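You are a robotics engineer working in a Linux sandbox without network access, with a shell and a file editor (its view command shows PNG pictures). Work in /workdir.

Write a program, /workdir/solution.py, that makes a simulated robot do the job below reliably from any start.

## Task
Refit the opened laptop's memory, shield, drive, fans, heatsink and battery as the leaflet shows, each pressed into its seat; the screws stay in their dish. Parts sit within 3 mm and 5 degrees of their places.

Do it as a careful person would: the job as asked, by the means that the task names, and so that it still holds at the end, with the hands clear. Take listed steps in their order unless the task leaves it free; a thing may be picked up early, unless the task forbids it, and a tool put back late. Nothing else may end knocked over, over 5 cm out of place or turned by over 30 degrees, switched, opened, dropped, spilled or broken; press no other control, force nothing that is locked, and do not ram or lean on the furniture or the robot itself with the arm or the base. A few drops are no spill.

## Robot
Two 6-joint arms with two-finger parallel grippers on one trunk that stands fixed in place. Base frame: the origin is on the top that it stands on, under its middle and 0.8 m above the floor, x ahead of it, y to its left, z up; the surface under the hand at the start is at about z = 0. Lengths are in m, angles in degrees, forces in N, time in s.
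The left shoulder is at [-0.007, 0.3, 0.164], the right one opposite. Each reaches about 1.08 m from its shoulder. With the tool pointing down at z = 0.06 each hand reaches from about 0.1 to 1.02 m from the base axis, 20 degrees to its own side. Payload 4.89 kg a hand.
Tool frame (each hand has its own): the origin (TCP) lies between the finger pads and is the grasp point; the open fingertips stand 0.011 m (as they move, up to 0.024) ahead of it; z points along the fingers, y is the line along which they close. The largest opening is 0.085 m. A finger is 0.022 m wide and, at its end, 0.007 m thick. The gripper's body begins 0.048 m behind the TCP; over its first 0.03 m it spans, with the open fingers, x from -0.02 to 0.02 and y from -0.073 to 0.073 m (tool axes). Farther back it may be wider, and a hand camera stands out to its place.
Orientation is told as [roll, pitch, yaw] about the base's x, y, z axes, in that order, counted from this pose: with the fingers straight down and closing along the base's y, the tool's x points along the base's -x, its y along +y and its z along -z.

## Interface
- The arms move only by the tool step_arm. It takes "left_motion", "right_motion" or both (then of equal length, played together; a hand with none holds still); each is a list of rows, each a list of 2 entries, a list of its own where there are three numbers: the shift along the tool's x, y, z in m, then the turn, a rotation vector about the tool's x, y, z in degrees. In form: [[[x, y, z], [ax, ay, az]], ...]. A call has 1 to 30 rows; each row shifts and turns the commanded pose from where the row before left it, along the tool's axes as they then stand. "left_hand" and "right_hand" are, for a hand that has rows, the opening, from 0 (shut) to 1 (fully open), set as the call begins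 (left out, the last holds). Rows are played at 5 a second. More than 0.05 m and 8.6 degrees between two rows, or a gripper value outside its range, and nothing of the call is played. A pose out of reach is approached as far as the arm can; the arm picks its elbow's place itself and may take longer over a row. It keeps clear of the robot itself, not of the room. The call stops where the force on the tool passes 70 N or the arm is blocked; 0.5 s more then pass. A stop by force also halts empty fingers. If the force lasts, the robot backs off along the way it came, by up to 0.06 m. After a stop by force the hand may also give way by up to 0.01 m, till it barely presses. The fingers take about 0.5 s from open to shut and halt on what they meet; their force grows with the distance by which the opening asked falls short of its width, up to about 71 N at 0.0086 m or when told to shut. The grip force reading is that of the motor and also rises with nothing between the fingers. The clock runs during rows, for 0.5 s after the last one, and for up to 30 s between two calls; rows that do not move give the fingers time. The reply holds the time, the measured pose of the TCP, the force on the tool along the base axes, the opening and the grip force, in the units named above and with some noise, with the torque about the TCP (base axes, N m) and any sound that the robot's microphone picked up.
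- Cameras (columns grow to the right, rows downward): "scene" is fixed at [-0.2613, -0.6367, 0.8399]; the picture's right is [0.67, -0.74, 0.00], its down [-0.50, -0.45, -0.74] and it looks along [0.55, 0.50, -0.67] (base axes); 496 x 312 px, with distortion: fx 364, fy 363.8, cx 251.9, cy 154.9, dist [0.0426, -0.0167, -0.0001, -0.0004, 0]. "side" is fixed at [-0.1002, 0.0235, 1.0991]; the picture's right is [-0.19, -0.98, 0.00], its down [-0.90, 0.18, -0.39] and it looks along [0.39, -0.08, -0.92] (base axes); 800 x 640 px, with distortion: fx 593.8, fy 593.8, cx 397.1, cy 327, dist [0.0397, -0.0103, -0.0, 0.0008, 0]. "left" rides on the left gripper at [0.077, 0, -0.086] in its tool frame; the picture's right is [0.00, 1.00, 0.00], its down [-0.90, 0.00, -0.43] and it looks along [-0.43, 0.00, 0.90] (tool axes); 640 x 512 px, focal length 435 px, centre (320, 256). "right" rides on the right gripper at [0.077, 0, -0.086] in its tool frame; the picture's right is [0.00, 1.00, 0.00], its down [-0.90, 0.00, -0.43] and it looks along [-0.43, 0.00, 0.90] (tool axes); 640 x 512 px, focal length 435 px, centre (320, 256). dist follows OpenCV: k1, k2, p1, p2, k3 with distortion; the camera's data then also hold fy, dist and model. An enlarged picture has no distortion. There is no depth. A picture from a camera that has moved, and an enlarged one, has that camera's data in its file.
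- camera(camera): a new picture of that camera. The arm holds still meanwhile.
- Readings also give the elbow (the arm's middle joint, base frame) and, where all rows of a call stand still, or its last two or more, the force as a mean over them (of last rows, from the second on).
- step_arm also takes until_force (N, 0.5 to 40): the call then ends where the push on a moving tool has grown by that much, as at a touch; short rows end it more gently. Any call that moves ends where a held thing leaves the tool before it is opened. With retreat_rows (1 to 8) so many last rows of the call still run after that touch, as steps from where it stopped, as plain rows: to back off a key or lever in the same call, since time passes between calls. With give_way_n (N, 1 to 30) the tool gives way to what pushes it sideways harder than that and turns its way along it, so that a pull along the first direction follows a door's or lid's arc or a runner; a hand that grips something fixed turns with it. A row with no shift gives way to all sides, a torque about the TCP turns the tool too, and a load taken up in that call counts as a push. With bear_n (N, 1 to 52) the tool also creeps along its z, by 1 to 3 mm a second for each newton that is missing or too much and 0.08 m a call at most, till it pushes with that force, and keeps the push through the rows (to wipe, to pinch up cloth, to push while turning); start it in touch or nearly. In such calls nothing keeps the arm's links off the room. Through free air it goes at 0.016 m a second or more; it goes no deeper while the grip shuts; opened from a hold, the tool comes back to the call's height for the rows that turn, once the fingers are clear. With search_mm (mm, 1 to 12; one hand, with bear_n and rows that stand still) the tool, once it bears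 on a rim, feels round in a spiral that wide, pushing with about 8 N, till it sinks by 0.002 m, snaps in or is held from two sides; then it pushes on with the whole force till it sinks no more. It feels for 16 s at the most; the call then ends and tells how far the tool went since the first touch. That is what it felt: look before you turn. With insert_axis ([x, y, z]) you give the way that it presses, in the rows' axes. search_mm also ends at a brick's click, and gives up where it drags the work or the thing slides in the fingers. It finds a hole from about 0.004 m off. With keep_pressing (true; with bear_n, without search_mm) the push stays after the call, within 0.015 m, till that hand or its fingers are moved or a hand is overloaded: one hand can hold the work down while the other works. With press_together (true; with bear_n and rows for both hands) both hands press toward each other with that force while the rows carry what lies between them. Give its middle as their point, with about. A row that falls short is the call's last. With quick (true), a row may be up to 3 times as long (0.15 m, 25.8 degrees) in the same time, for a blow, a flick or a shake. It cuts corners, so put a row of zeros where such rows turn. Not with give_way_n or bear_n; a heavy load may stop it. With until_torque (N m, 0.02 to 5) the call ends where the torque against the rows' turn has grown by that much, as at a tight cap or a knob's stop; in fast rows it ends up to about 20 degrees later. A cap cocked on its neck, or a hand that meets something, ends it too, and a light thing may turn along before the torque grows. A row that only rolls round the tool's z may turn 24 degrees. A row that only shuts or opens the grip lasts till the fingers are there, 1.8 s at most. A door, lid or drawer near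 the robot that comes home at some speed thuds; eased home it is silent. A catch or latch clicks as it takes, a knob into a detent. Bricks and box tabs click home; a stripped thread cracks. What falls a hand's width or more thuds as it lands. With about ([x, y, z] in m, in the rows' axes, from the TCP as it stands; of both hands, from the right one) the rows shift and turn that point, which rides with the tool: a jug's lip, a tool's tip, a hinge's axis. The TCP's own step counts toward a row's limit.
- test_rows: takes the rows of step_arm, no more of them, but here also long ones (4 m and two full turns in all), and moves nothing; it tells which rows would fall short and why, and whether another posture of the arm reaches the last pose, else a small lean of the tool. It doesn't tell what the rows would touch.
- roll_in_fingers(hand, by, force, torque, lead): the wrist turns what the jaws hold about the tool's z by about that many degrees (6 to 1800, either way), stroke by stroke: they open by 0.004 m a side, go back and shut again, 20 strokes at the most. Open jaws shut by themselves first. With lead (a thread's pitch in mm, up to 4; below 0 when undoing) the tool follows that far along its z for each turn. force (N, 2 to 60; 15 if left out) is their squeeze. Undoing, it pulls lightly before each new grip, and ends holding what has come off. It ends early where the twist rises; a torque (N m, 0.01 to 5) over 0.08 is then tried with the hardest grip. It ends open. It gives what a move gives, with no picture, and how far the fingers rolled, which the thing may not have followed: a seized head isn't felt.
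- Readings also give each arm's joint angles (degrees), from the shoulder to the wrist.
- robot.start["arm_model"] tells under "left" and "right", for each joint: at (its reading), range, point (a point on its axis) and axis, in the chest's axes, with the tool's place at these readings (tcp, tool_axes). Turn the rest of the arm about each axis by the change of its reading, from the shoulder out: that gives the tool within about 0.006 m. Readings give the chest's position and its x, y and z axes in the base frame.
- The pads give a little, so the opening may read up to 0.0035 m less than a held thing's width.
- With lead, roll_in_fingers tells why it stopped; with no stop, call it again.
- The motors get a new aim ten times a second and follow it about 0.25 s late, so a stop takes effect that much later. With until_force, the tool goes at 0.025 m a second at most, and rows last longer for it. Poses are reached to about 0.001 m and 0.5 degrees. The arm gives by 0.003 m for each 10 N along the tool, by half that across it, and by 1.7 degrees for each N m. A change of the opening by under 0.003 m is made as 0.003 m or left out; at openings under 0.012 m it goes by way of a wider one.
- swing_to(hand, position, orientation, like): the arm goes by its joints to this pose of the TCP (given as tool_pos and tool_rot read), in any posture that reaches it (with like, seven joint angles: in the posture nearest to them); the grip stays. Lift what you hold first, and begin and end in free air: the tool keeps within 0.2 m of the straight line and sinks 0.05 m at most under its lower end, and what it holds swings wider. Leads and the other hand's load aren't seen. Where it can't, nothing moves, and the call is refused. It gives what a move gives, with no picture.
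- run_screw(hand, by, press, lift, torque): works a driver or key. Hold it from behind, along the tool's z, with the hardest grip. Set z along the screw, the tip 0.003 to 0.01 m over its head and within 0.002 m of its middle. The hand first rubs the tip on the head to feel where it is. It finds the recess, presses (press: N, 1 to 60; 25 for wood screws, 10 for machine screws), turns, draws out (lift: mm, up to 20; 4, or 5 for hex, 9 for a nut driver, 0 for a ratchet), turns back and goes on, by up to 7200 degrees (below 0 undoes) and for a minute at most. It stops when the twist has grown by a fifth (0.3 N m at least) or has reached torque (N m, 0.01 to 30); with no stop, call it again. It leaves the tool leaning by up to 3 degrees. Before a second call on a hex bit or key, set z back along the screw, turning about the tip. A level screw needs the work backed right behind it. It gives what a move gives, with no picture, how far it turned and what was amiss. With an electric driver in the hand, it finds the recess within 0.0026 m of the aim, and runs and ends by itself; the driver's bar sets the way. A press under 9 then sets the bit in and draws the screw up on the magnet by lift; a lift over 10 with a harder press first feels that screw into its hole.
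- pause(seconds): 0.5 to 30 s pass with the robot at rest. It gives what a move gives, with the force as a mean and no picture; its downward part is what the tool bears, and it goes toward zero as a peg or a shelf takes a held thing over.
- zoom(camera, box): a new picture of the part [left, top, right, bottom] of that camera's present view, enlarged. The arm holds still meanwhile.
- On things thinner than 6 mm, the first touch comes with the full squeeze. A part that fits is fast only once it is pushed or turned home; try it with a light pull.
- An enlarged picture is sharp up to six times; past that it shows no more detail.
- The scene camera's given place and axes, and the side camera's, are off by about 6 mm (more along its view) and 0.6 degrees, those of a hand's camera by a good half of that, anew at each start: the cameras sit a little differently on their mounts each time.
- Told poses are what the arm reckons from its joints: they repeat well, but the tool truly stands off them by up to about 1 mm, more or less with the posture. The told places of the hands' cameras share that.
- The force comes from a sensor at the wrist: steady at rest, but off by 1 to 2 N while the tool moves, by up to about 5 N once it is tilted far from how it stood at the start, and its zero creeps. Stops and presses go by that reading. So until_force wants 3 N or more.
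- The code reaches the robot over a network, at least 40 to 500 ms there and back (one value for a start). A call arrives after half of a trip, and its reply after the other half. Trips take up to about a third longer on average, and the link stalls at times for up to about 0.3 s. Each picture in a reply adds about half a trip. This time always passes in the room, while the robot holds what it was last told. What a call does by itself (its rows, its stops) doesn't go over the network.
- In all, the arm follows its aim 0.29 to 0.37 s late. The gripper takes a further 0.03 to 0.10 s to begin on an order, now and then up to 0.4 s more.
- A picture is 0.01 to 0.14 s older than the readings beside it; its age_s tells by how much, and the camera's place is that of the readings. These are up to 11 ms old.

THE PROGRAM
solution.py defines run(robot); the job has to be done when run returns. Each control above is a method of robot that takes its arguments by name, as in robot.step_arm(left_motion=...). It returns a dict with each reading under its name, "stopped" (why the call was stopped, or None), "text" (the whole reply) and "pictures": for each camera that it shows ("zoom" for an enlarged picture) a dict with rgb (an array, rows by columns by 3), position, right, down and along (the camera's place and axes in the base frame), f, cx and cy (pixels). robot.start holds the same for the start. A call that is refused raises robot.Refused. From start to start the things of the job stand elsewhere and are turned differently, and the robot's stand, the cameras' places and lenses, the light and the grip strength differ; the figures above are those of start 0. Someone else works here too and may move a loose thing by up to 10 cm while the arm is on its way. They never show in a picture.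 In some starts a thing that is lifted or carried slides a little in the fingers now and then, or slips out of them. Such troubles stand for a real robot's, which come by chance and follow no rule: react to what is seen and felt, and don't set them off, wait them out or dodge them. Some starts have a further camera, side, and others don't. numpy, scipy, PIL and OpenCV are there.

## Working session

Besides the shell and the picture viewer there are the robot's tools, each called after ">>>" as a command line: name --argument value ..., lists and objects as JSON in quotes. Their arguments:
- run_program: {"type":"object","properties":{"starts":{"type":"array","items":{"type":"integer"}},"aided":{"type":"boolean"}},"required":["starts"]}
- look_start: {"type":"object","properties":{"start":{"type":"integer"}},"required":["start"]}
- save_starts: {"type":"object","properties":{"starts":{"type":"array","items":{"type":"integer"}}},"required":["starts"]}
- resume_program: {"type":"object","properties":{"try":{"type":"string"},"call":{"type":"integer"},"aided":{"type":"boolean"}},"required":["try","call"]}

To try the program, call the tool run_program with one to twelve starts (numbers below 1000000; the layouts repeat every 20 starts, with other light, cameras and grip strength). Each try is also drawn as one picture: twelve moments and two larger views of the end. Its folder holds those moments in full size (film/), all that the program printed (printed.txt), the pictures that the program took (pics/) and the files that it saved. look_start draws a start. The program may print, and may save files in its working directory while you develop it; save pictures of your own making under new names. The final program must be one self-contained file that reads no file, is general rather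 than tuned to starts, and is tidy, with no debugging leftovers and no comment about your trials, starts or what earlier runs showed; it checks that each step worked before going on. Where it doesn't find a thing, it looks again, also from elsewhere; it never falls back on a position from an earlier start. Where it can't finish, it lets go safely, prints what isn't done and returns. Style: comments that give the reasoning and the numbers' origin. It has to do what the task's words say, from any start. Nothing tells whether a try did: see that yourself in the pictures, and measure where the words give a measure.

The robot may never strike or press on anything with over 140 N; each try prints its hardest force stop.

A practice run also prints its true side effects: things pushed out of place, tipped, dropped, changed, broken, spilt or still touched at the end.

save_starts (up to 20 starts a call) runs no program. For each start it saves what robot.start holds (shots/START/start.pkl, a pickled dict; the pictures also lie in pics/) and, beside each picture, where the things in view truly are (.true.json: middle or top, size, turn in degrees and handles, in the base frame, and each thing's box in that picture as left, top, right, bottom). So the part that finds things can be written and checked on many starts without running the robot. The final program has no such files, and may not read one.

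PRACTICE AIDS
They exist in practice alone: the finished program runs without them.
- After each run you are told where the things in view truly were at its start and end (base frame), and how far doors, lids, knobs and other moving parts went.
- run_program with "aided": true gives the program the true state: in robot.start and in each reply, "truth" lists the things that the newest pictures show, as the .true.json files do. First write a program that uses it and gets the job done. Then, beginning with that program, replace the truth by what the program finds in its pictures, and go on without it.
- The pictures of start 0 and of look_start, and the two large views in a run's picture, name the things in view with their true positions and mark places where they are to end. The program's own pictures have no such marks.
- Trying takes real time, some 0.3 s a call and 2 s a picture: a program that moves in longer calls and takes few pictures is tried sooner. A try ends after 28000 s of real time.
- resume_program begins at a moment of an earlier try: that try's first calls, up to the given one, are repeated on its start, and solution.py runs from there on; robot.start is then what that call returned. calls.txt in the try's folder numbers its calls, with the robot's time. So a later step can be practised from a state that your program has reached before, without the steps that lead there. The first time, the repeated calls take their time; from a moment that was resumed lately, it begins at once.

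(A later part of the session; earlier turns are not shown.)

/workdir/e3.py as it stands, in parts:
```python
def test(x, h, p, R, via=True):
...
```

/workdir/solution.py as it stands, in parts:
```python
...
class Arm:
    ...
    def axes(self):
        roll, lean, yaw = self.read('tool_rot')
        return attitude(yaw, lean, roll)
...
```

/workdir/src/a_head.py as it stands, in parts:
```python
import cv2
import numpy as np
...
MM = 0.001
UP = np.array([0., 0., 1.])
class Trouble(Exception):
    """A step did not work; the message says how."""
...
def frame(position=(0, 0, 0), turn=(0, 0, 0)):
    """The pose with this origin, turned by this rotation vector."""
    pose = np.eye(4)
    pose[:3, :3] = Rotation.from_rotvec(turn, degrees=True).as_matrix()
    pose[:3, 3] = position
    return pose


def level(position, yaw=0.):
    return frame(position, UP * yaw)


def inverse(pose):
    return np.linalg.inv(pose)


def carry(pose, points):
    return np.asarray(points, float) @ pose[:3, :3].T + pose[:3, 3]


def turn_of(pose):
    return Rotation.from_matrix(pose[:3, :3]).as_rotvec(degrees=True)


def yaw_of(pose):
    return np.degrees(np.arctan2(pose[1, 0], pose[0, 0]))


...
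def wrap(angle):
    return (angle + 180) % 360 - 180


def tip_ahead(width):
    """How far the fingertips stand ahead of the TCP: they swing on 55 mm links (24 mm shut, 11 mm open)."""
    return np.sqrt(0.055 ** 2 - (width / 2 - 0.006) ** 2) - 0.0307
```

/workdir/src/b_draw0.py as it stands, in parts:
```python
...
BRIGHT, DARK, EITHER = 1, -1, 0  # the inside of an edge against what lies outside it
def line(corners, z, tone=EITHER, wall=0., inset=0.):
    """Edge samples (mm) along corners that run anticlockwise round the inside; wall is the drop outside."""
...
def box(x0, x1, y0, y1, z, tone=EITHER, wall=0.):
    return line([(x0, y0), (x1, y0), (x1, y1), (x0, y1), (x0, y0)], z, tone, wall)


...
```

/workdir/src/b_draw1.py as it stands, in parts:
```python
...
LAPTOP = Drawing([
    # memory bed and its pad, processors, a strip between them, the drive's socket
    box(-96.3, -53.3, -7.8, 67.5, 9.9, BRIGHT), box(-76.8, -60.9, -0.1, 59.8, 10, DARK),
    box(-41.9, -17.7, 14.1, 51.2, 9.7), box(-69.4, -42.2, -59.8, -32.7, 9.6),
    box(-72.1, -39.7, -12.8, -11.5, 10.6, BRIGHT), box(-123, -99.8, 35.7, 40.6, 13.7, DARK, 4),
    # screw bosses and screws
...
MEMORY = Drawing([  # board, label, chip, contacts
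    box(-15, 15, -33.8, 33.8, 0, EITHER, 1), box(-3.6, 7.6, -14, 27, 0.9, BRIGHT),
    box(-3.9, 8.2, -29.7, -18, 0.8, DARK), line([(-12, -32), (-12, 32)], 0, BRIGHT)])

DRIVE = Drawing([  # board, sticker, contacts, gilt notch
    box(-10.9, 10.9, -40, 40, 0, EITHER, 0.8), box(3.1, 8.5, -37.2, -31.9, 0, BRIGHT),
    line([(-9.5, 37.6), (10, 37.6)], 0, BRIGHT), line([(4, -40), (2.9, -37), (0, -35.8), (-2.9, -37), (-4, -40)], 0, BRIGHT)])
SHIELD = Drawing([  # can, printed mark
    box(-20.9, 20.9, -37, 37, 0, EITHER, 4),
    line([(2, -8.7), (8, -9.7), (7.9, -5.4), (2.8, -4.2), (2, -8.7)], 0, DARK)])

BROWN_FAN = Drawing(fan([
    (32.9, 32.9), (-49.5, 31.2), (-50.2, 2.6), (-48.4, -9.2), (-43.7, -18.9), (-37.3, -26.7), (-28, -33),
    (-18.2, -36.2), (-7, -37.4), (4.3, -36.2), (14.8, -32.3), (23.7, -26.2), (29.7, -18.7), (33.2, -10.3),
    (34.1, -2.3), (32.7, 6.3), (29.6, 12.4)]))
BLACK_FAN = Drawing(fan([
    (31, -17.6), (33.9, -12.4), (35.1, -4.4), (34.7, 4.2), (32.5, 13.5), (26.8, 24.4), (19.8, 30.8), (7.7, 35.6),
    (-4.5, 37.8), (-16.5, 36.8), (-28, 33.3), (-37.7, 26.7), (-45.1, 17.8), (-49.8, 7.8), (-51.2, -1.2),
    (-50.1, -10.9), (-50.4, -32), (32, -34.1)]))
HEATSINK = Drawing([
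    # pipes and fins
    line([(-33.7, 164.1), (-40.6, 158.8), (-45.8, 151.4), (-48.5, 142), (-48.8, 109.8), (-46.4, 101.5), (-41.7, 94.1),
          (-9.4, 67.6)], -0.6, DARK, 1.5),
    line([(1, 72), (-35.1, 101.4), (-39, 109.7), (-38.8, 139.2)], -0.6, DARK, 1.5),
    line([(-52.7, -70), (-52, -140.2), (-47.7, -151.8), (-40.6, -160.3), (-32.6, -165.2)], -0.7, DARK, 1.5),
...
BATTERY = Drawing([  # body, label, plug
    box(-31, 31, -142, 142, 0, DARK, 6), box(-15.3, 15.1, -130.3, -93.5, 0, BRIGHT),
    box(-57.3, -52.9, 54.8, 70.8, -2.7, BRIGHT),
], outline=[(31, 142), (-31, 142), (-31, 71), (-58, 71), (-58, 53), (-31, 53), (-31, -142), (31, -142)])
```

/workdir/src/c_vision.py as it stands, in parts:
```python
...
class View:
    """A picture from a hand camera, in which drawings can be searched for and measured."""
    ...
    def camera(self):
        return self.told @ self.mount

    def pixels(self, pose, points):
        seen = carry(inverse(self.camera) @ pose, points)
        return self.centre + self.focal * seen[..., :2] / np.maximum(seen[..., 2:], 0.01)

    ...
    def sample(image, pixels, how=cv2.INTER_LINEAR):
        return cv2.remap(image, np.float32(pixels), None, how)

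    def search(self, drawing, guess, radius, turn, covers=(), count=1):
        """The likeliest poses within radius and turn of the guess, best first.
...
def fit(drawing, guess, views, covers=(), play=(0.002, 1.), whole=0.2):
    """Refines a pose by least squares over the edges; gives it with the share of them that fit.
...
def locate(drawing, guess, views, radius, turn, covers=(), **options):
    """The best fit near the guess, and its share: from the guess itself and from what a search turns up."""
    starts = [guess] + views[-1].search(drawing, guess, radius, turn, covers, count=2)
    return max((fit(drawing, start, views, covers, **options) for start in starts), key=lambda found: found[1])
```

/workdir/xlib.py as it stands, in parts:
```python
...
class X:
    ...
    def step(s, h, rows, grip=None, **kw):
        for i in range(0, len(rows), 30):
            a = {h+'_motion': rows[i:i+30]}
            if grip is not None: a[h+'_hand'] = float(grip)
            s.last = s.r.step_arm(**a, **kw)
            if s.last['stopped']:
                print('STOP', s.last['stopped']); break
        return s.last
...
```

```bash
cd /workdir && python3 - <<'E'
s=open('src/b_draw1.py').read()
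s=s.replace('''    box(-15, 15, -33.8, 33.8, 0, EITHER, 1), box(-3.6, 7.6, -14, 27, 0.9, BRIGHT),
    box(-3.9, 8.2, -29.7, -18, 0.8, DARK), line([(-12, -32), (-12, 32)], 0, BRIGHT)])''','''    line([(-15, -33.8), (15, -33.8), (15, 33.8), (-15, 33.8)], 0, EITHER, 0.8), box(-3.6, 7.6, -14, 27, 0.9, BRIGHT),
    box(-3.9, 8.2, -29.7, -18, 0.8, DARK), box(-15, -12, -32.6, 32.6, 0, BRIGHT)])''')
s=s.replace('''    box(-20.9, 20.9, -37, 37, 0, EITHER, 4),
''','''    box(-20.9, 20.9, -37, 37, 0, EITHER, 4), box(-20.8, 20.8, -36.9, 36.9, 0),
''')
open('src/b_draw1.py','w').write(s)
s=open('src/a_head.py').read()
s=s.replace('''def inverse(pose):''','''def leaning(position, yaw, lean, roll=0.):
    """A pose from the angles in which the robot tells its tool's orientation."""
    return frame(position, Rotation.from_euler('xyz', [roll, lean, yaw], degrees=True).as_rotvec(degrees=True))


def raised(pose, height):
    return frame(UP * height) @ pose


def inverse(pose):''')
open('src/a_head.py','w').write(s)
E
python3 t1.py | cut -c1-190 | head -15
cat > src/d_arm.py <<'E'
# ---------------------------------------------------------------- the arms
# A hand's frame is its tool frame turned half round y: z points up the fingers, and yaw 0, lean 0 is straight down.

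TO_TOOL = np.array([-1, 1, -1])
STILL = [[0, 0, 0], [0, 0, 0]]
OPEN = 0.085
TOUCH = 3.5  # N, just over the force reading's error in motion
CAMERA = np.array([-0.077, 0, 0.086])  # the hand camera's place in the hand's frame
# Shoulder to wrist, in m: the elbow folds to 164 degrees, and the two links are 0.82 m long.
SHORTEST, LONGEST = 0.166, 0.79


class Link:
    """The line to the robot: its latest readings, and every sound so far."""

    def __init__(self, robot):
        self.robot, self.now, self.sounds = robot, robot.start, []

    def call(self, name, **arguments):
        try:
            reply = getattr(self.robot, name)(**arguments)
        except self.robot.Refused as refusal:
            raise Trouble(f'{name} was refused: {refusal}') from refusal
        self.now = {**self.now, **reply}
        for text in reply['text'].splitlines():
            if text.startswith('heard'):
                self.sounds += re.findall('snap|pop', text)
        return reply


class Arm:
    def __init__(self, link, name):
        self.link, self.name = link, name
        self.side = 1 if name == 'left' else -1
        start = link.robot.start
        self.base = np.add(start['chest position'], start['arm_model'][name]['point'][0])
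        self.mount, self.calibrated = np.eye(4), False

    def read(self, what):
        return self.link.now[f'{self.name}_{what}']

    @property
    def pose(self):
        return leaning(self.read('tool_pos'), *self.read('tool_rot')[::-1])

    @property
    def width(self):
        return self.read('grip_width')

    @property
    def tip(self):
        return carry(self.pose, -UP * tip_ahead(self.width))

    def look(self):
        picture = self.link.call('camera', camera=self.name)['pictures'][self.name]
        return View(picture, self.mount, self.pose, self.width)

    def posture(self, pose):
        """The heading of the arm's plane, and the span from shoulder to wrist, that a pose needs.

        From the arm model: the wrist is 0.242 m up the hand, 0.134 m beside the arm's plane, on a 0.1 m link.
        """
        wrist = carry(pose, UP * 0.242) - self.base
        heading = np.arctan2(wrist[1], wrist[0]) + self.side * np.arcsin(min(1, 0.134 / np.hypot(*wrist[:2])))
        ahead = np.array([np.cos(heading), np.sin(heading), 0])
        link = np.cross(np.cross(UP, ahead), pose[:3, 2])
        wrist -= 0.1 * link / np.linalg.norm(link)
        return np.degrees(heading), np.hypot(wrist @ ahead, wrist[2]) if wrist @ ahead > 0.05 else 0.

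    def reaches(self, pose):
        heading, span = self.posture(pose)
        x, _, z = carry(pose, UP * 0.242)
        # A shelf hangs over the bench from x = 0.5, at z = 0.5, and the wrist is 0.08 m thick.
        return (SHORTEST + 0.004 < span < LONGEST and abs(wrap(yaw_of(pose) - heading)) < 165
                and (x < 0.42 or z < 0.41))

    def unwound(self, pose):
        """Position, yaw, lean and roll, with the yaw counted as the last joint has to turn for it."""
        roll, lean, yaw = Rotation.from_matrix(pose[:3, :3]).as_euler('xyz', degrees=True)
        heading = self.posture(pose)[0]
        return np.r_[pose[:3, 3], heading + wrap(yaw - heading), lean, roll]

    def rows(self, rows, width=None, **options):
        """Plays the rows; gives why the robot stopped them, or None."""
        if width is not None:
            options[f'{self.name}_hand'] = float(np.clip(width / OPEN, 0, 1))
        for first in range(0, len(rows), 30):
            stopped = self.link.call('step_arm', **{f'{self.name}_motion': rows[first:first + 30]}, **options)['stopped']
            if stopped:
                return stopped

    def row(self, shift, turn=(0, 0, 0)):
        """The row for a shift and a turn along the base's axes."""
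        return [(TO_TOOL * (np.asarray(step) @ self.pose[:3, :3])).tolist() for step in (shift, turn)]

    def follow(self, poses, width=None, **options):
        steps = [inverse(a) @ b for a, b in zip([self.pose] + poses, poses)]
        rows = [[(TO_TOOL * step[:3, 3]).tolist(), (TO_TOOL * turn_of(step)).tolist()] for step in steps]
        stopped = self.rows(rows + [STILL], width, **options)
        # Out of reach the arm falls short without a word, so its arrival is checked.
        if np.linalg.norm(self.pose[:3, 3] - poses[-1][:3, 3]) > 0.005:
            raise Trouble(f'the {self.name} hand did not arrive ({stopped or "out of reach"})')

    def move(self, goal, width=None, stride=0.035, **options):
        """A straight move, bent outward where the arm could not fold enough."""
        start, end = self.unwound(self.pose), self.unwound(goal)
        count = max(np.linalg.norm((end - start)[:3]) / stride, np.linalg.norm((end - start)[3:]) / (200 * stride))
        poses = [leaning(step[:3], *step[3:]) for step in np.linspace(start, end, int(count) + 2)[1:]]
        for pose in poses:
            outward = pose[:2, 3] - self.base[:2]
            while self.posture(pose)[1] < SHORTEST:
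                pose[:2, 3] += 0.002 * outward / np.linalg.norm(outward)
        self.follow(poses, width, **options)

    def travel(self, goal, height, width=None, stride=0.035):
        """Up, across with the TCP at least this high, and down."""
        for pose in self.pose, goal:
            if pose[2, 3] < height - 0.005:
                self.move(raised(pose, height - pose[2, 3]), None if pose is not goal else width, stride)
        self.move(goal, width, stride)

    def settle(self, goal):
        """The last millimetres: the arm takes aims in whole millimetres and half degrees, so only those are asked."""
        for _ in range(4):
            shift = np.round((goal - self.pose)[:3, 3] / (1.05 * MM)) * MM
            turn = np.round(turn_of(goal @ inverse(self.pose)) / 0.55) * 0.5
            if not (shift.any() or turn.any()):
                return
            self.rows([self.row(shift, turn), STILL])

    def shift(self, way, stride=0.01, width=None, **options):
        count = int(np.linalg.norm(way) / stride) + 1
        return self.rows([self.row(np.divide(way, count))] * count, width, **options)

    def lower(self, depth, stride=0.001):
        """Straight down by whole millimetres; gives whether it touched something on the way."""
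        return depth > 0.5 * MM and bool(self.shift(-UP * round(depth, 3), stride, until_force=TOUCH))

    def fingers(self, width):
        self.rows([STILL] * 3, width)

    def around(self, radius, bearing, height=0.28):
        return level(carry(level(self.base * [1, 1, 0], bearing), (radius, 0, height)), bearing)

    def swing(self, bearing):
        """Round its own base on a tight circle, which stays in front of the shelf and above the bench's things."""
        start = np.degrees(np.arctan2(*(self.pose[:2, 3] - self.base[:2])[::-1]))
        height = max(self.pose[2, 3], 0.12)
        self.travel(self.around(0.3, start, height), height, OPEN)
        self.move(self.around(0.3, start))
        self.follow([self.around(0.3, step) for step in np.linspace(start, bearing, int(abs(bearing - start) / 7) + 2)[1:]])

    def park(self):
        """Out to its side, so that the other arm can work right up to this one's base."""
        self.swing(125 * self.side)
        self.move(self.around(0.45, 130 * self.side))

    def unpark(self):
        self.swing(0)

    def draw_back(self):
        """Out from under the shelf, level, and outward so that the hands do not meet."""
        back = self.pose[0, 3] - 0.34
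        if back > 0:
            self.move(frame((-back, 0.4 * back * self.side, 0)) @ self.pose)

    def lookout(self, point, distance, yaw=0.):
        """A pose in reach from which the point shows above the fingers, or None."""
        for lean in (12, 20, 28, 4, -4, -12, -20, -28):
            pose = leaning((0, 0, 0), yaw, lean)
            # The upper middle of the picture lies 14 degrees ahead of the fingers' direction.
            pose[:3, 3] = point - carry(pose, CAMERA + distance * np.array([0.24, 0, -0.97]))
            if self.reaches(pose):
                return pose


E
cat > src/e_job.py <<'E'
# ---------------------------------------------------------------- the parts

class Part:
    """Lengths are given in mm. seat: of the part's origin in the laptop. grip: x, y and yaw of the hand on the
    part. width: between the pads. depth: of the fingertips under its top. presses: where to push it home.
    colour: a spot on it, and what must hold for that spot's red, green and blue."""

    def __init__(self, name, drawing, seat, grip, width, depth, presses, colour=None):
        self.name, self.drawing, self.colour = name, drawing, colour
        self.seat = level(np.multiply(seat, MM))
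        self.grip = level((grip[0] * MM, grip[1] * MM, -depth * MM), grip[2])
        self.width, self.depth, self.presses = width * MM, depth * MM, np.multiply(presses, MM)

    def hold(self, turn, lean):
        """The hand's pose in the part's frame, turned half round or not, and leaning about the closing line."""
        # A leaning finger reaches down with one corner; the strip of pad that meets the part is centred on the grip.
        corner = np.sign(lean) * 0.011
        strip = np.sign(lean) * min(0.011, self.depth / 2 / np.tan(np.radians(abs(lean) or 1)))
        return self.grip @ level((0, 0, 0), turn) @ frame((strip, 0, 0), (0, lean, 0)) @ frame((-corner, 0, tip_ahead(self.width)))

    def has_colour(self, view, pose):
        if self.colour is None:
            return True
        (x, y), test = self.colour
        patch = [(x + dx, y + dy, 0) for dx in (-3, 0, 3) for dy in range(-8, 9, 2)]
        return test(*np.median(view.sample(view.rgb, view.pixels(pose, np.multiply(patch, MM))[None])[0], 0))


# In the leaflet's order. Seats: screw holes over their bosses, the rest as the leaflet's view from above has them.
# The bench also holds a blue memory module and a black drive; the leaflet shows the green and the teal one.
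PARTS = [
    Part('memory', MEMORY, (-73, 29.9, 12.1), (0, 0, 0), 67.2, 4.3, [(2, 0, 0.9)],
         ((-8, 0), lambda r, g, b: g > 1.05 * max(r, b))),
    Part('drive', DRIVE, (-110.9, -4.4, 12.8), (0, 0, 90), 22.1, 4.3, [(0, 0, 0)],
         ((-2, 0), lambda r, g, b: min(g, b) > 1.15 * r)),
    Part('shield', SHIELD, (-75, 29.9, 14), (0, 0, 0), 74.3, 4, [(0, 0, 0)],
         ((-14, 0), lambda r, g, b: g < 1.08 * r)),
    Part('brown fan', BROWN_FAN, (-15.9, 118.1, 14.2), (-6.2, -2.7, 1.2), 69.3, 4.5, [(-28, 0, 0)]),
    Part('black fan', BLACK_FAN, (-17.8, -115.1, 14.2), (-6.2, 2.3, -1.5), 70.8, 4.5, [(-28, 0, 0)]),
    Part('heatsink', HEATSINK, (-37.9, -1.4, 14.2), (-44.1, -89, 90.6), 16, 4.3, [(12.5, 0, -0.4)]),
    Part('battery', BATTERY, (74.6, -3.2, 14.2), (0, 0, 90), 62, 4.5, [(0, 0, 0)]),
]


# ---------------------------------------------------------------- the job

SURE = 0.6  # share of fitting edges for a thing in the open; a wrong place gives under 0.5
CARRY = 0.034  # height of a carried part's top over its seat or rest: it clears tools and rims, and cannot fall far


class Job:
    def __init__(self, robot):
        self.link = Link(robot)
        self.arms = [Arm(self.link, 'right'), Arm(self.link, 'left')]
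        self.arm = self.arms[0]
        self.laptop = None
        self.places = {}  # where each loose part was last seen
        self.seated = {}  # where each fitted part sits in the laptop

    def use(self, arm):
        if arm is not self.arm:
            self.arm.park()
            self.arm = arm
            arm.unpark()

    def covers(self):
        return [(part.drawing, self.laptop @ pose) for part, pose in self.seated.items()]

    def begin(self):
        for arm in self.arms:
            arm.draw_back()
        self.arms[1].park()

    # ---- finding

    def recognise(self, drawing, view, height, accept=lambda view, pose: True):
        """The best pose and share for a thing that may lie anywhere in the picture, at about this height."""
        eye, way = view.camera[:3, 3], view.camera[:3, :3] @ [0, -0.2, 1]
        middle = level(eye + way * (height - eye[2]) / way[2])
        found = [fit(drawing, start, [view], play=(0.006, 1.5), whole=0.8)
                 for start in view.search(drawing, middle, 0.75 * eye[2], 180, count=3)]
        return max((item for item in found if accept(view, item[0])), key=lambda item: item[1], default=(None, 0))

    def survey(self, wanted):
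        """Looks over the bench strip by strip, with the other hand too if something is still missing."""
        best = {part: (None, SURE) for part in wanted}
        for arm in sorted(self.arms, key=lambda arm: arm is not self.arm):
            self.use(arm)
            for y in (0.05, 0.3, 0.55) if arm.side < 0 else (0.2, 0.45, 0.7, 0.9):
                arm.travel(leaning((0.3, y * arm.side, 0.3), 0, 12), 0.12, OPEN)
                view = arm.look()
                for part in wanted:
                    found = self.recognise(LAPTOP, view, 0) if part is None else self.recognise(part.drawing, view, 0.015, part.has_colour)
                    best[part] = max(best[part], found, key=lambda item: item[1])
            if all(pose is not None for pose, _ in best.values()):
                break
        for part, (pose, _) in best.items():
            if part is None:
                self.laptop = pose
            elif pose is not None:
                self.places[part] = pose

    def calibrate(self):
        """Finds how the camera sits on the hand: the laptop lies flat on the bench, in one place, in every view."""
        arm, sightings = self.arm, []
        for yaw in (-70, 0, 70, -35, 35):
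            pose = arm.lookout(carry(self.laptop, (-0.02, 0, 0.01)), 0.25, yaw)
            if pose is not None and len(sightings) < 3:
                arm.travel(pose, 0.12, OPEN)
                view = arm.look()
                seen, share = locate(LAPTOP, self.laptop, [view], 0.02, 4, self.covers(), play=(0.005, 1))
                if share < SURE:
                    self.laptop = None
                    raise Trouble('the laptop is not where it was')
                sightings.append((view.told, inverse(view.camera) @ seen))
        corners = np.array([(x, y, 0.01) for x in (-0.08, 0.06) for y in (-0.1, 0.1)])

        def costs(x):
            mount = frame(x[:3] * MM, x[3:6])
            laptop = level(self.laptop[:3, 3] * [1, 1, 0] + x[6:9] * MM, yaw_of(self.laptop) + x[9])
            gaps = [carry(told @ mount @ seen, corners) - carry(laptop, corners) for told, seen in sightings]
            # The mount is good to about 4 mm and 0.4 degrees, a sighting to 0.4 mm, the bench's height to 0.2 mm.
            return np.r_[np.ravel(gaps) / (0.4 * MM), x[:3] / 4, x[3:6] / 0.4, x[8] / 0.2]

        x = least_squares(costs, np.zeros(10)).x
        arm.mount[:], arm.calibrated = frame(x[:3] * MM, x[3:6]), True
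        self.laptop = level(self.laptop[:3, 3] * [1, 1, 0] + x[6:9] * MM, yaw_of(self.laptop) + x[9])

    def sight_laptop(self, views, covers):
        pose, share = locate(LAPTOP, self.laptop, views, 0.006, 2, self.covers() + covers, play=(0.0007, 0.15), whole=0.08)
        if share < 0.5:
            raise Trouble('the laptop is not where it was')
        self.laptop = pose

    # ---- one part

    def plan(self, part):
        """The arm, and its pose on the part, that reach both the part and its seat with the least lean."""
        options = []
        for arm, turn, lean in itertools.product(self.arms, (0, 180), range(-28, 29, 2)):
            hold = part.hold(turn, lean)
            poses = [flat(self.places[part]) @ hold, self.laptop @ part.seat @ hold]
            if all(arm.reaches(raised(pose, height)) for pose in poses for height in (0, 0.1)):
                # With the camera on the robot's side of the hand it stays clear of the leaflet.
                behind = sum(max(0, abs(yaw_of(pose)) - 100) for pose in poses)
                options.append((abs(lean) + 6 * (arm is not self.arm) + 0.2 * behind + turn / 1000, arm, hold))
        if not options:
            raise Trouble(f'neither hand reaches both the {part.name} and its seat')
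        return min(options, key=lambda option: option[0])[1:]

    def pick(self, part, hold):
        """Takes the part; gives its pose in the hand's frame."""
        arm, views = self.arm, []
        gap = min(part.width + 0.012, OPEN)
        for height, width, radius in ((0.1, OPEN, 0.015), (0.022, gap, 0.004)):
            arm.travel(raised(flat(self.places[part]) @ hold, height), 0 if views else 0.12, width)
            views.append(arm.look())
            pose, share = locate(part.drawing, self.places[part], views, radius, 8, play=(0.004, 1.5))
            if share < 0.5 or not part.has_colour(views[0], pose):
                del self.places[part]
                raise Trouble(f'the {part.name} is not where it was')
            self.places[part] = pose
        goal = flat(pose) @ hold
        arm.settle(raised(goal, 0.022))
        arm.lower(0.014, 0.003)
        arm.settle(raised(goal, 0.008))
        arm.lower(0.008)
        # The fingers swing downward as they close, so they are first brought up to the part, then squeezed.
        arm.fingers(part.width - 0.0005)
        arm.fingers(part.width - 0.007)
        held = inverse(arm.pose) @ pose
        self.feel(part)
        arm.shift(UP * 0.008, 0.002)
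        arm.move(raised(goal, CARRY), stride=0.01)
        return self.sight_held(part, held, arm.look())

    def feel(self, part):
        if abs(self.arm.width - part.width) > 0.003:
            raise Trouble(f'the {part.name} is not between the fingers')

    def sight_held(self, part, held, view):
        self.feel(part)
        hand = self.arm.pose
        pose, share = locate(part.drawing, hand @ held, [view], 0.004, 4, play=(0.0005, 0.7), whole=0.1)
        if share < 0.35:
            raise Trouble(f'the {part.name} does not show in the hand as it was taken')
        return inverse(hand) @ pose

    def sight_both(self, part, held):
        """The part's pose in the hand and its offset from the seat, from one picture, so that the arm's errors cancel."""
        view = self.arm.look()
        held = self.sight_held(part, held, view)
        self.sight_laptop([view], [(part.drawing, self.arm.pose @ held)])
        return held, inverse(self.laptop @ part.seat) @ self.arm.pose @ held

    def place(self, part, held):
        arm = self.arm

        def over_seat(height):
            return raised(self.laptop @ part.seat @ inverse(held), height)

        arm.travel(over_seat(CARRY), max(arm.pose[2, 3], over_seat(CARRY)[2, 3]), stride=0.02)
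        held, offset = self.sight_both(part, held)
        arm.move(over_seat(0.012), stride=0.008)
        for _ in range(3):
            arm.settle(over_seat(0.012))
            held, offset = self.sight_both(part, held)
            if np.abs(offset[:2, 3]).max() < 0.7 * MM and abs(yaw_of(offset)) < 0.4:
                break
        arm.lower(0.016)
        held, offset = self.sight_both(part, held)
        arm.fingers(part.width + 0.004)
        self.places[part] = arm.pose @ held
        arm.shift(UP * 0.04)

    def inspect(self, part):
        """The offset of a part that lies in the laptop from its seat, seen from two sides."""
        arm, views = self.arm, []
        for yaw in (-30, 30, 0, -60, 60):
            pose = arm.lookout(self.places[part][:3, 3], max(0.19, 1.6 * part.drawing.size), yaw)
            if pose is not None and len(views) < 2:
                arm.travel(pose, 0.07, OPEN)
                views.append(arm.look())
        pose, share = locate(part.drawing, self.places[part], views, 0.008, 6, play=(0.003, 2))
        self.sight_laptop(views, [(part.drawing, pose)])
        self.places[part] = pose
        return inverse(self.laptop @ part.seat) @ pose

    def press(self, part, hold):
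        arm = self.arm
        for spot in part.presses:
            goal = flat(self.places[part]) @ hold
            goal[:3, 3] = 0
            corner = 0.011 * np.sign(round(-goal[2, 0], 1))
            goal[:3, 3] = carry(self.places[part], spot) - carry(goal, (corner, 0, -tip_ahead(0)))
            arm.travel(raised(goal, 0.02), 0.07, 0)
            arm.move(raised(goal, 0.005), stride=0.006)
            arm.settle(raised(goal, 0.005))
            arm.lower(0.01)
            for force in (25, 50):
                arm.rows([STILL] * 8, bear_n=force, insert_axis=arm.row(-UP)[0])
            arm.shift(UP * 0.03, 0.005)

    def refit(self, part):
        arm, hold = self.plan(part)
        self.use(arm)
        if not arm.calibrated:
            self.calibrate()
        self.place(part, self.pick(part, hold))
        self.inspect(part)
        self.press(part, hold)
        self.seated[part] = part.seat @ self.inspect(part)


def flat(pose):
    return level(pose[:3, 3], yaw_of(pose))


def run(robot):
    job = Job(robot)
    job.begin()
    job.survey([None] + PARTS)
    for part in PARTS:
        job.refit(part)
E
cat > src/z_dev.py <<'E'


# ======================================================================== development only
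import pickle, time as _time, traceback
np.set_printoptions(precision=2, suppress=True, linewidth=170)
DEV = dict(n=0, link=None, shots={}, cpu=0)
NAMES = {id(v): k for k, v in list(globals().items()) if isinstance(v, Drawing)}
def ps(T): return 'None' if T is None else '(%.2f %.2f %.2f | %.2f %.2f %.2f)' % (*T[:3, 3] * 1000, *turn_of(T))
def log(*a): print('%3d %6.1f' % (DEV['n'], DEV['link'].now['time_s'] if DEV['link'] else 0), *a, flush=True)
def _wrap(owner, name, after):
    old = getattr(owner, name) if not isinstance(owner, dict) else owner[name]
    def new(*a, **k):
        r = old(*a, **k); after(r, *a, **k); return r
    if isinstance(owner, dict): owner[name] = new
    else: setattr(owner, name, new)
def _call(r, link, name, **k):
    DEV['n'] += 1; DEV['link'] = link; DEV['truth'] = r.get('truth')
    notes = [l[:90] for l in r['text'].split('\n') if l.startswith(('heard', 'stopped'))]
    if name == 'step_arm':
        h = 'left' if 'left_motion' in k else 'right'
        if notes or 'bear_n' in k or 'until_force' in k or (h + '_hand' in k and not np.any(k[h + '_motion'])):
            T = leaning(r[h + '_tool_pos'], *r[h + '_tool_rot'][::-1])
            log('   ', h, {x: round(v, 3) for x, v in k.items() if isinstance(v, (int, float))}, 'tip', carry(T, -UP * tip_ahead(r[h + '_grip_width'])) * 1000, r[h + '_tool_rot'],
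                'F', r[h + '_contact_force'], 'w', r[h + '_grip_width'], r[h + '_grasp_force'], [n[:22] + n[30:62] if n.startswith('stopped in') else n for n in notes] or '')
    if name == 'camera':
        DEV['pic'] = r['pictures'][k['camera']]
_wrap(Link, 'call', _call)
def _look(v, arm):
    v.n = DEV['n']
    DEV['shots'][v.n] = dict(jpg=cv2.imencode('.png', DEV['pic']['rgb'])[1], cam={k: x for k, x in DEV['pic'].items() if k != 'rgb'}, arm=arm.name, hand=arm.pose, width=arm.width, mount=arm.mount.copy(), truth=DEV['truth'], fits=[])
_wrap(Arm, 'look', _look)
def _locate(r, drawing, guess, views, radius, turn, covers=(), **k):
    log('  locate', NAMES[id(drawing)], [v.n for v in views], ps(r[0]), '%.2f' % r[1], 'moved', ps(inverse(guess) @ r[0]))
    for v in views: DEV['shots'][v.n]['fits'].append(dict(name=NAMES[id(drawing)], pose=r[0], share=r[1], guess=guess, views=[v.n for v in views], covers=[(NAMES[id(d)], T) for d, T in covers], options=k, radius=radius, turn=turn))
_wrap(globals(), 'locate', _locate)
_wrap(Job, 'recognise', lambda r, job, d, v, *a: r[1] > 0.4 and log('  recognise', NAMES[id(d)], v.n, ps(r[0]), '%.2f' % r[1]))
_wrap(Job, 'calibrate', lambda r, job: log('calibrated', job.arm.name, ps(job.arm.mount), 'laptop', ps(job.laptop)))
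_wrap(Job, 'plan', lambda r, job, part: log('==== plan', part.name, r[0].name, np.array(r[0].unwound(r[1])[3:5])))
_wrap(Job, 'sight_both', lambda r, job, part, held: log(' offset', part.name, ps(r[1])))
_wrap(Job, 'inspect', lambda r, job, part: log(' INSPECT', part.name, ps(r)))
_run = run
def run(robot):
    t = _time.time()
    try:
        globals().get('dev_run', _run)(robot)
    except Exception:
        print(traceback.format_exc())
    pickle.dump(DEV['shots'], open('shots.pkl', 'wb'))
    log('END real %.0f s cpu %.0f' % (_time.time() - t, _time.process_time()), DEV['link'].sounds)
E
sed -i 's/^import cv2$/import itertools\nimport re\n\nimport cv2/' src/a_head.py
cat > mk.sh <<'E'
#!/bin/sh
# mk.sh            final program;  mk.sh dev [extra.py]  with logging
cd /workdir
cat src/a_head.py src/b_draw0.py src/b_draw1.py src/c_vision.py src/d_arm.py src/e_job.py > solution.py
[ -n "$1" ] && cat src/z_dev.py $2 >> solution.py
python3 -c "import solution"
E
chmod +x mk.sh; ./mk.sh dev; cat > t2.py <<'E'
import solution as S, pickle, time, numpy as np, sys
class R: pass
for s in map(int,sys.argv[1:]):
    r=R(); r.start=pickle.load(open(f'shots/{s}/start.pkl','rb')); job=S.Job(r)
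    for arm in job.arms:
        v=S.View(r.start['pictures'][arm.name],arm.mount,arm.pose,arm.width); v.n=s; t=time.time()
        job.recognise(S.LAPTOP,v,0)
        for p in S.PARTS: job.recognise(p.drawing,v,0.015,p.has_colour)
        print(arm.name,arm.pose[:3,3],time.time()-t)
E
python3 t2.py 4 12
```

```text
memory module_held         (234.45 121.07 62.00 | -0.26 0.18 0.13) 0.80 (0.1s)
memory module_hover        (225.46 -268.18 27.05 | -0.13 -0.01 0.18) 0.77 (0.1s) L (299.13 -298.08 1.14 | 0.01 -0.02 0.04) 0.84 (0.5s) rel (-73.64 29.95 25.93 | -0.14 0.01 0.13)
memory module_touch        (225.76 -268.40 15.79 | -0.23 -0.07 0.12) 0.76 (0.1s) L (299.03 -298.26 1.26 | 0.02 -0.03 0.05) 0.78 (0.5s) rel (-73.24 29.92 14.55 | -0.26 -0.04 0.08)
memory module_free         (225.96 -268.23 14.50 | 0.04 -0.18 -0.02) 0.87 (0.1s) L (299.14 -298.22 1.21 | 0.01 -0.01 0.04) 0.91 (0.4s) rel (-73.15 30.05 13.30 | 0.04 -0.17 -0.06)
memory module_pressed      (226.36 -268.47 13.32 | 0.08 -0.21 -0.09) 0.88 (0.1s) L (299.23 -298.23 1.09 | 0.02 0.01 0.03) 0.94 (0.4s) rel (-72.85 29.81 12.20 | 0.07 -0.22 -0.12)
teal ssd_held              (202.39 25.64 63.54 | 0.30 0.28 89.94) 0.76 (0.2s)
teal ssd_hover             (188.82 -303.12 31.22 | 0.48 0.04 -0.02) 0.76 (0.2s) L (299.31 -298.13 0.97 | 0.08 -0.02 0.08) 0.69 (0.4s) rel (-110.49 -4.79 30.29 | 0.40 0.06 -0.10)
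teal ssd_touch             (188.85 -302.95 22.07 | 0.43 0.03 -0.06) 0.69 (0.2s) L (299.36 -298.02 1.09 | 0.11 -0.06 0.06) 0.61 (0.4s) rel (-110.49 -4.77 21.09 | 0.32 0.08 -0.13)
teal ssd_free              (188.47 -302.73 15.68 | 0.52 0.04 0.02) 0.90 (0.2s) L (299.23 -298.13 1.18 | 0.07 -0.06 0.06) 0.81 (0.3s) rel (-110.75 -4.47 14.63 | 0.46 0.11 -0.04)
teal ssd_pressed           (185.60 -302.56 13.61 | 0.09 0.02 -0.02) 0.90 (0.1s) L (296.36 -297.87 0.86 | 0.06 -0.05 0.07) 0.88 (0.4s) rel (-110.76 -4.54 12.84 | 0.03 0.07 -0.09)
memory shield_held         (170.28 120.72 59.74 | 0.21 -0.84 -0.03) 0.80 (0.2s)
memory shield_hover        (226.23 -268.25 25.35 | 0.03 -0.88 -0.30) 0.78 (0.2s) L (296.30 -298.23 1.17 | 0.00 -0.04 0.03) 0.89 (0.6s) rel (-70.04 30.02 24.22 | 0.03 -0.84 -0.33)
memory shield_touch        (225.87 -267.98 16.96 | -0.11 -0.95 -0.39) 0.80 (0.3s) L (296.17 -298.09 1.29 | 0.01 -0.06 0.05) 0.80 (0.5s) rel (-70.26 30.17 15.74 | -0.13 -0.89 -0.43)
memory shield_free         (223.96 -268.03 16.99 | 0.53 0.66 0.52) 0.82 (0.2s) L (296.08 -298.09 1.31 | 0.04 -0.02 0.04) 0.89 (0.5s) rel (-72.09 30.13 15.68 | 0.49 0.67 0.48)
memory shield_pressed      (223.89 -267.81 17.17 | -0.10 0.23 -0.05) 0.80 (0.2s) L (296.14 -297.88 1.18 | 0.05 -0.01 0.05) 0.90 (0.3s) rel (-72.22 30.14 15.98 | -0.14 0.25 -0.10)
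  0    0.0   recognise SHIELD 4 (469.91 -488.33 15.14 | 0.27 -0.28 -0.00) 0.56
  0    0.0   recognise BATTERY 4 (486.59 -435.15 7.89 | -0.53 2.91 -0.16) 0.99
right [ 0.44 -0.35  0.25] 14.750483274459839
  0    0.0   recognise DRIVE 4 (353.77 -4.20 19.41 | -0.26 -0.22 -90.11) 0.67
  0    0.0   recognise SHIELD 4 (683.05 7.99 11.94 | 1.62 1.32 178.84) 0.62
  0    0.0   recognise HEATSINK 4 (340.78 181.53 19.96 | -0.42 -0.28 -0.08) 0.94
  0    0.0   recognise BATTERY 4 (362.62 168.30 7.14 | -0.75 -0.01 -0.32) 0.46
left [0.38 0.08 0.31] 14.43592357635498
  0    0.0   recognise LAPTOP 12 (353.69 48.27 0.69 | -0.05 -0.10 -0.11) 0.87
  0    0.0   recognise SHIELD 12 (608.53 139.79 15.59 | 1.07 0.01 96.70) 0.55
  0    0.0   recognise BATTERY 12 (541.88 -84.06 4.95 | -0.05 2.85 -0.20) 0.98
right [0.39 0.05 0.34] 19.686296701431274
  0    0.0   recognise DRIVE 12 (234.24 717.36 16.05 | -0.25 -0.10 -89.10) 0.61
  0    0.0   recognise SHIELD 12 (360.64 709.21 17.26 | -0.62 0.41 92.55) 0.45
  0    0.0   recognise BROWN_FAN 12 (248.12 673.15 19.62 | -1.42 0.14 0.71) 0.71
  0    0.0   recognise BATTERY 12 (332.95 1058.14 5.73 | 2.57 1.69 179.47) 0.52
left [0.21 0.92 0.34] 18.6624755859375
```

```bash
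cd /workdir; ls; wc -l src/*.py; cat mk.sh; cat src/a_head.py src/b_draw0.py
```

```text
ba.py
ba_bat.pkl
ba_lap.pkl
ba_parts.pkl
dv.py
e1.py
e10.py
e11.py
e12.py
e13.py
e14.py
e2.py
e3.py
e4.py
e5.py
e6.py
e7.py
e8.py
e9.py
hm.py
mk.sh
mk1.py
mk2.py
mk3.py
mont.py
olib.py
pics
po.pkl
rf.py
rf1.py
rf2.py
rf3.py
rf4.py
rm.py
runs
shots
solution.py
src
start0
t1.py
t2.py
tab.py
v
xlib.py
   68 src/a_head.py
   45 src/b_draw0.py
   97 src/b_draw1.py
  160 src/c_vision.py
  176 src/d_arm.py
  264 src/e_job.py
  165 src/m0.py
   49 src/z_dev.py
 1024 total
#!/bin/sh
# mk.sh            final program;  mk.sh dev [extra.py]  with logging
cd /workdir
cat src/a_head.py src/b_draw0.py src/b_draw1.py src/c_vision.py src/d_arm.py src/e_job.py > solution.py
[ -n "$1" ] && cat src/z_dev.py $2 >> solution.py
python3 -c "import solution"
import itertools
import re

import cv2
import numpy as np
from scipy.optimize import least_squares
from scipy.spatial.transform import Rotation

MM = 0.001
UP = np.array([0., 0., 1.])


class Trouble(Exception):
    """A step did not work; the message says how."""


# ---------------------------------------------------------------- poses (4 x 4, metres, degrees)

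def frame(position=(0, 0, 0), turn=(0, 0, 0)):
    """The pose with this origin, turned by this rotation vector."""
    pose = np.eye(4)
    pose[:3, :3] = Rotation.from_rotvec(turn, degrees=True).as_matrix()
    pose[:3, 3] = position
    return pose


def level(position, yaw=0.):
    return frame(position, UP * yaw)


def leaning(position, yaw, lean, roll=0.):
    """A pose from the angles in which the robot tells its tool's orientation."""
    return frame(position, Rotation.from_euler('xyz', [roll, lean, yaw], degrees=True).as_rotvec(degrees=True))


def raised(pose, height):
    return frame(UP * height) @ pose


def inverse(pose):
    return np.linalg.inv(pose)


def carry(pose, points):
    return np.asarray(points, float) @ pose[:3, :3].T + pose[:3, 3]


def turn_of(pose):
    return Rotation.from_matrix(pose[:3, :3]).as_rotvec(degrees=True)


def yaw_of(pose):
    return np.degrees(np.arctan2(pose[1, 0], pose[0, 0]))


def tilt_of(pose):
    return np.degrees(np.arccos(min(1., pose[2, 2])))


def wrap(angle):
    return (angle + 180) % 360 - 180


def tip_ahead(width):
    """How far the fingertips stand ahead of the TCP: they swing on 55 mm links (24 mm shut, 11 mm open)."""
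    return np.sqrt(0.055 ** 2 - (width / 2 - 0.006) ** 2) - 0.0307


# ---------------------------------------------------------------- drawings of the things

BRIGHT, DARK, EITHER = 1, -1, 0  # the inside of an edge against what lies outside it


def line(corners, z, tone=EITHER, wall=0., inset=0.):
    """Edge samples (mm) along corners that run anticlockwise round the inside; wall is the drop outside."""
    corners = np.c_[corners, np.full(len(corners), z)]
    rows = []
    for a, b in zip(corners, corners[1:]):
        length = np.linalg.norm(b - a)
        way = (b - a) / length
        outward = np.cross(way, UP)
        count = max(1, round((length - 2) / 1.5) + 1)
        for s in np.linspace(1, length - 1, count):  # 1.5 mm apart, and clear of the blurred corners
            rows.append([*(a + s * way - inset * outward), *outward, tone, wall])
    return rows


def box(x0, x1, y0, y1, z, tone=EITHER, wall=0.):
    return line([(x0, y0), (x1, y0), (x1, y1), (x0, y1), (x0, y0)], z, tone, wall)


def ring(x, y, r, z, tone=EITHER):
    angles = np.linspace(0, 2 * np.pi, max(12, round(4 * r)), endpoint=False)
    return [[x + r * c, y + r * s, z, c, s, 0, tone, 0] for c, s in zip(np.cos(angles), np.sin(angles))]


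def fan(corners):
    """A fan's dark housing, the paler top plate just inside that, and the hub."""
    return [line(corners, 0, DARK, 6), line(corners, 0, BRIGHT, inset=0.9), ring(0, 0, 13.1, -0.5, BRIGHT)]


class Drawing:
    """The edges by which a thing is known, and the outline of what it covers."""

    def __init__(self, edges, outline=None):
        rows = np.concatenate(edges)
        self.points, self.normals = rows[:, :3] * MM, rows[:, 3:6]
        self.tones, self.walls = rows[:, 6], rows[:, 7] * MM
        self.size = np.linalg.norm(self.points, axis=1).max()
        flat = cv2.convexHull(np.float32(rows[:, :2]))[:, 0] if outline is None else np.array(outline)
        self.outline = np.c_[flat, np.zeros(len(flat))] * MM
```

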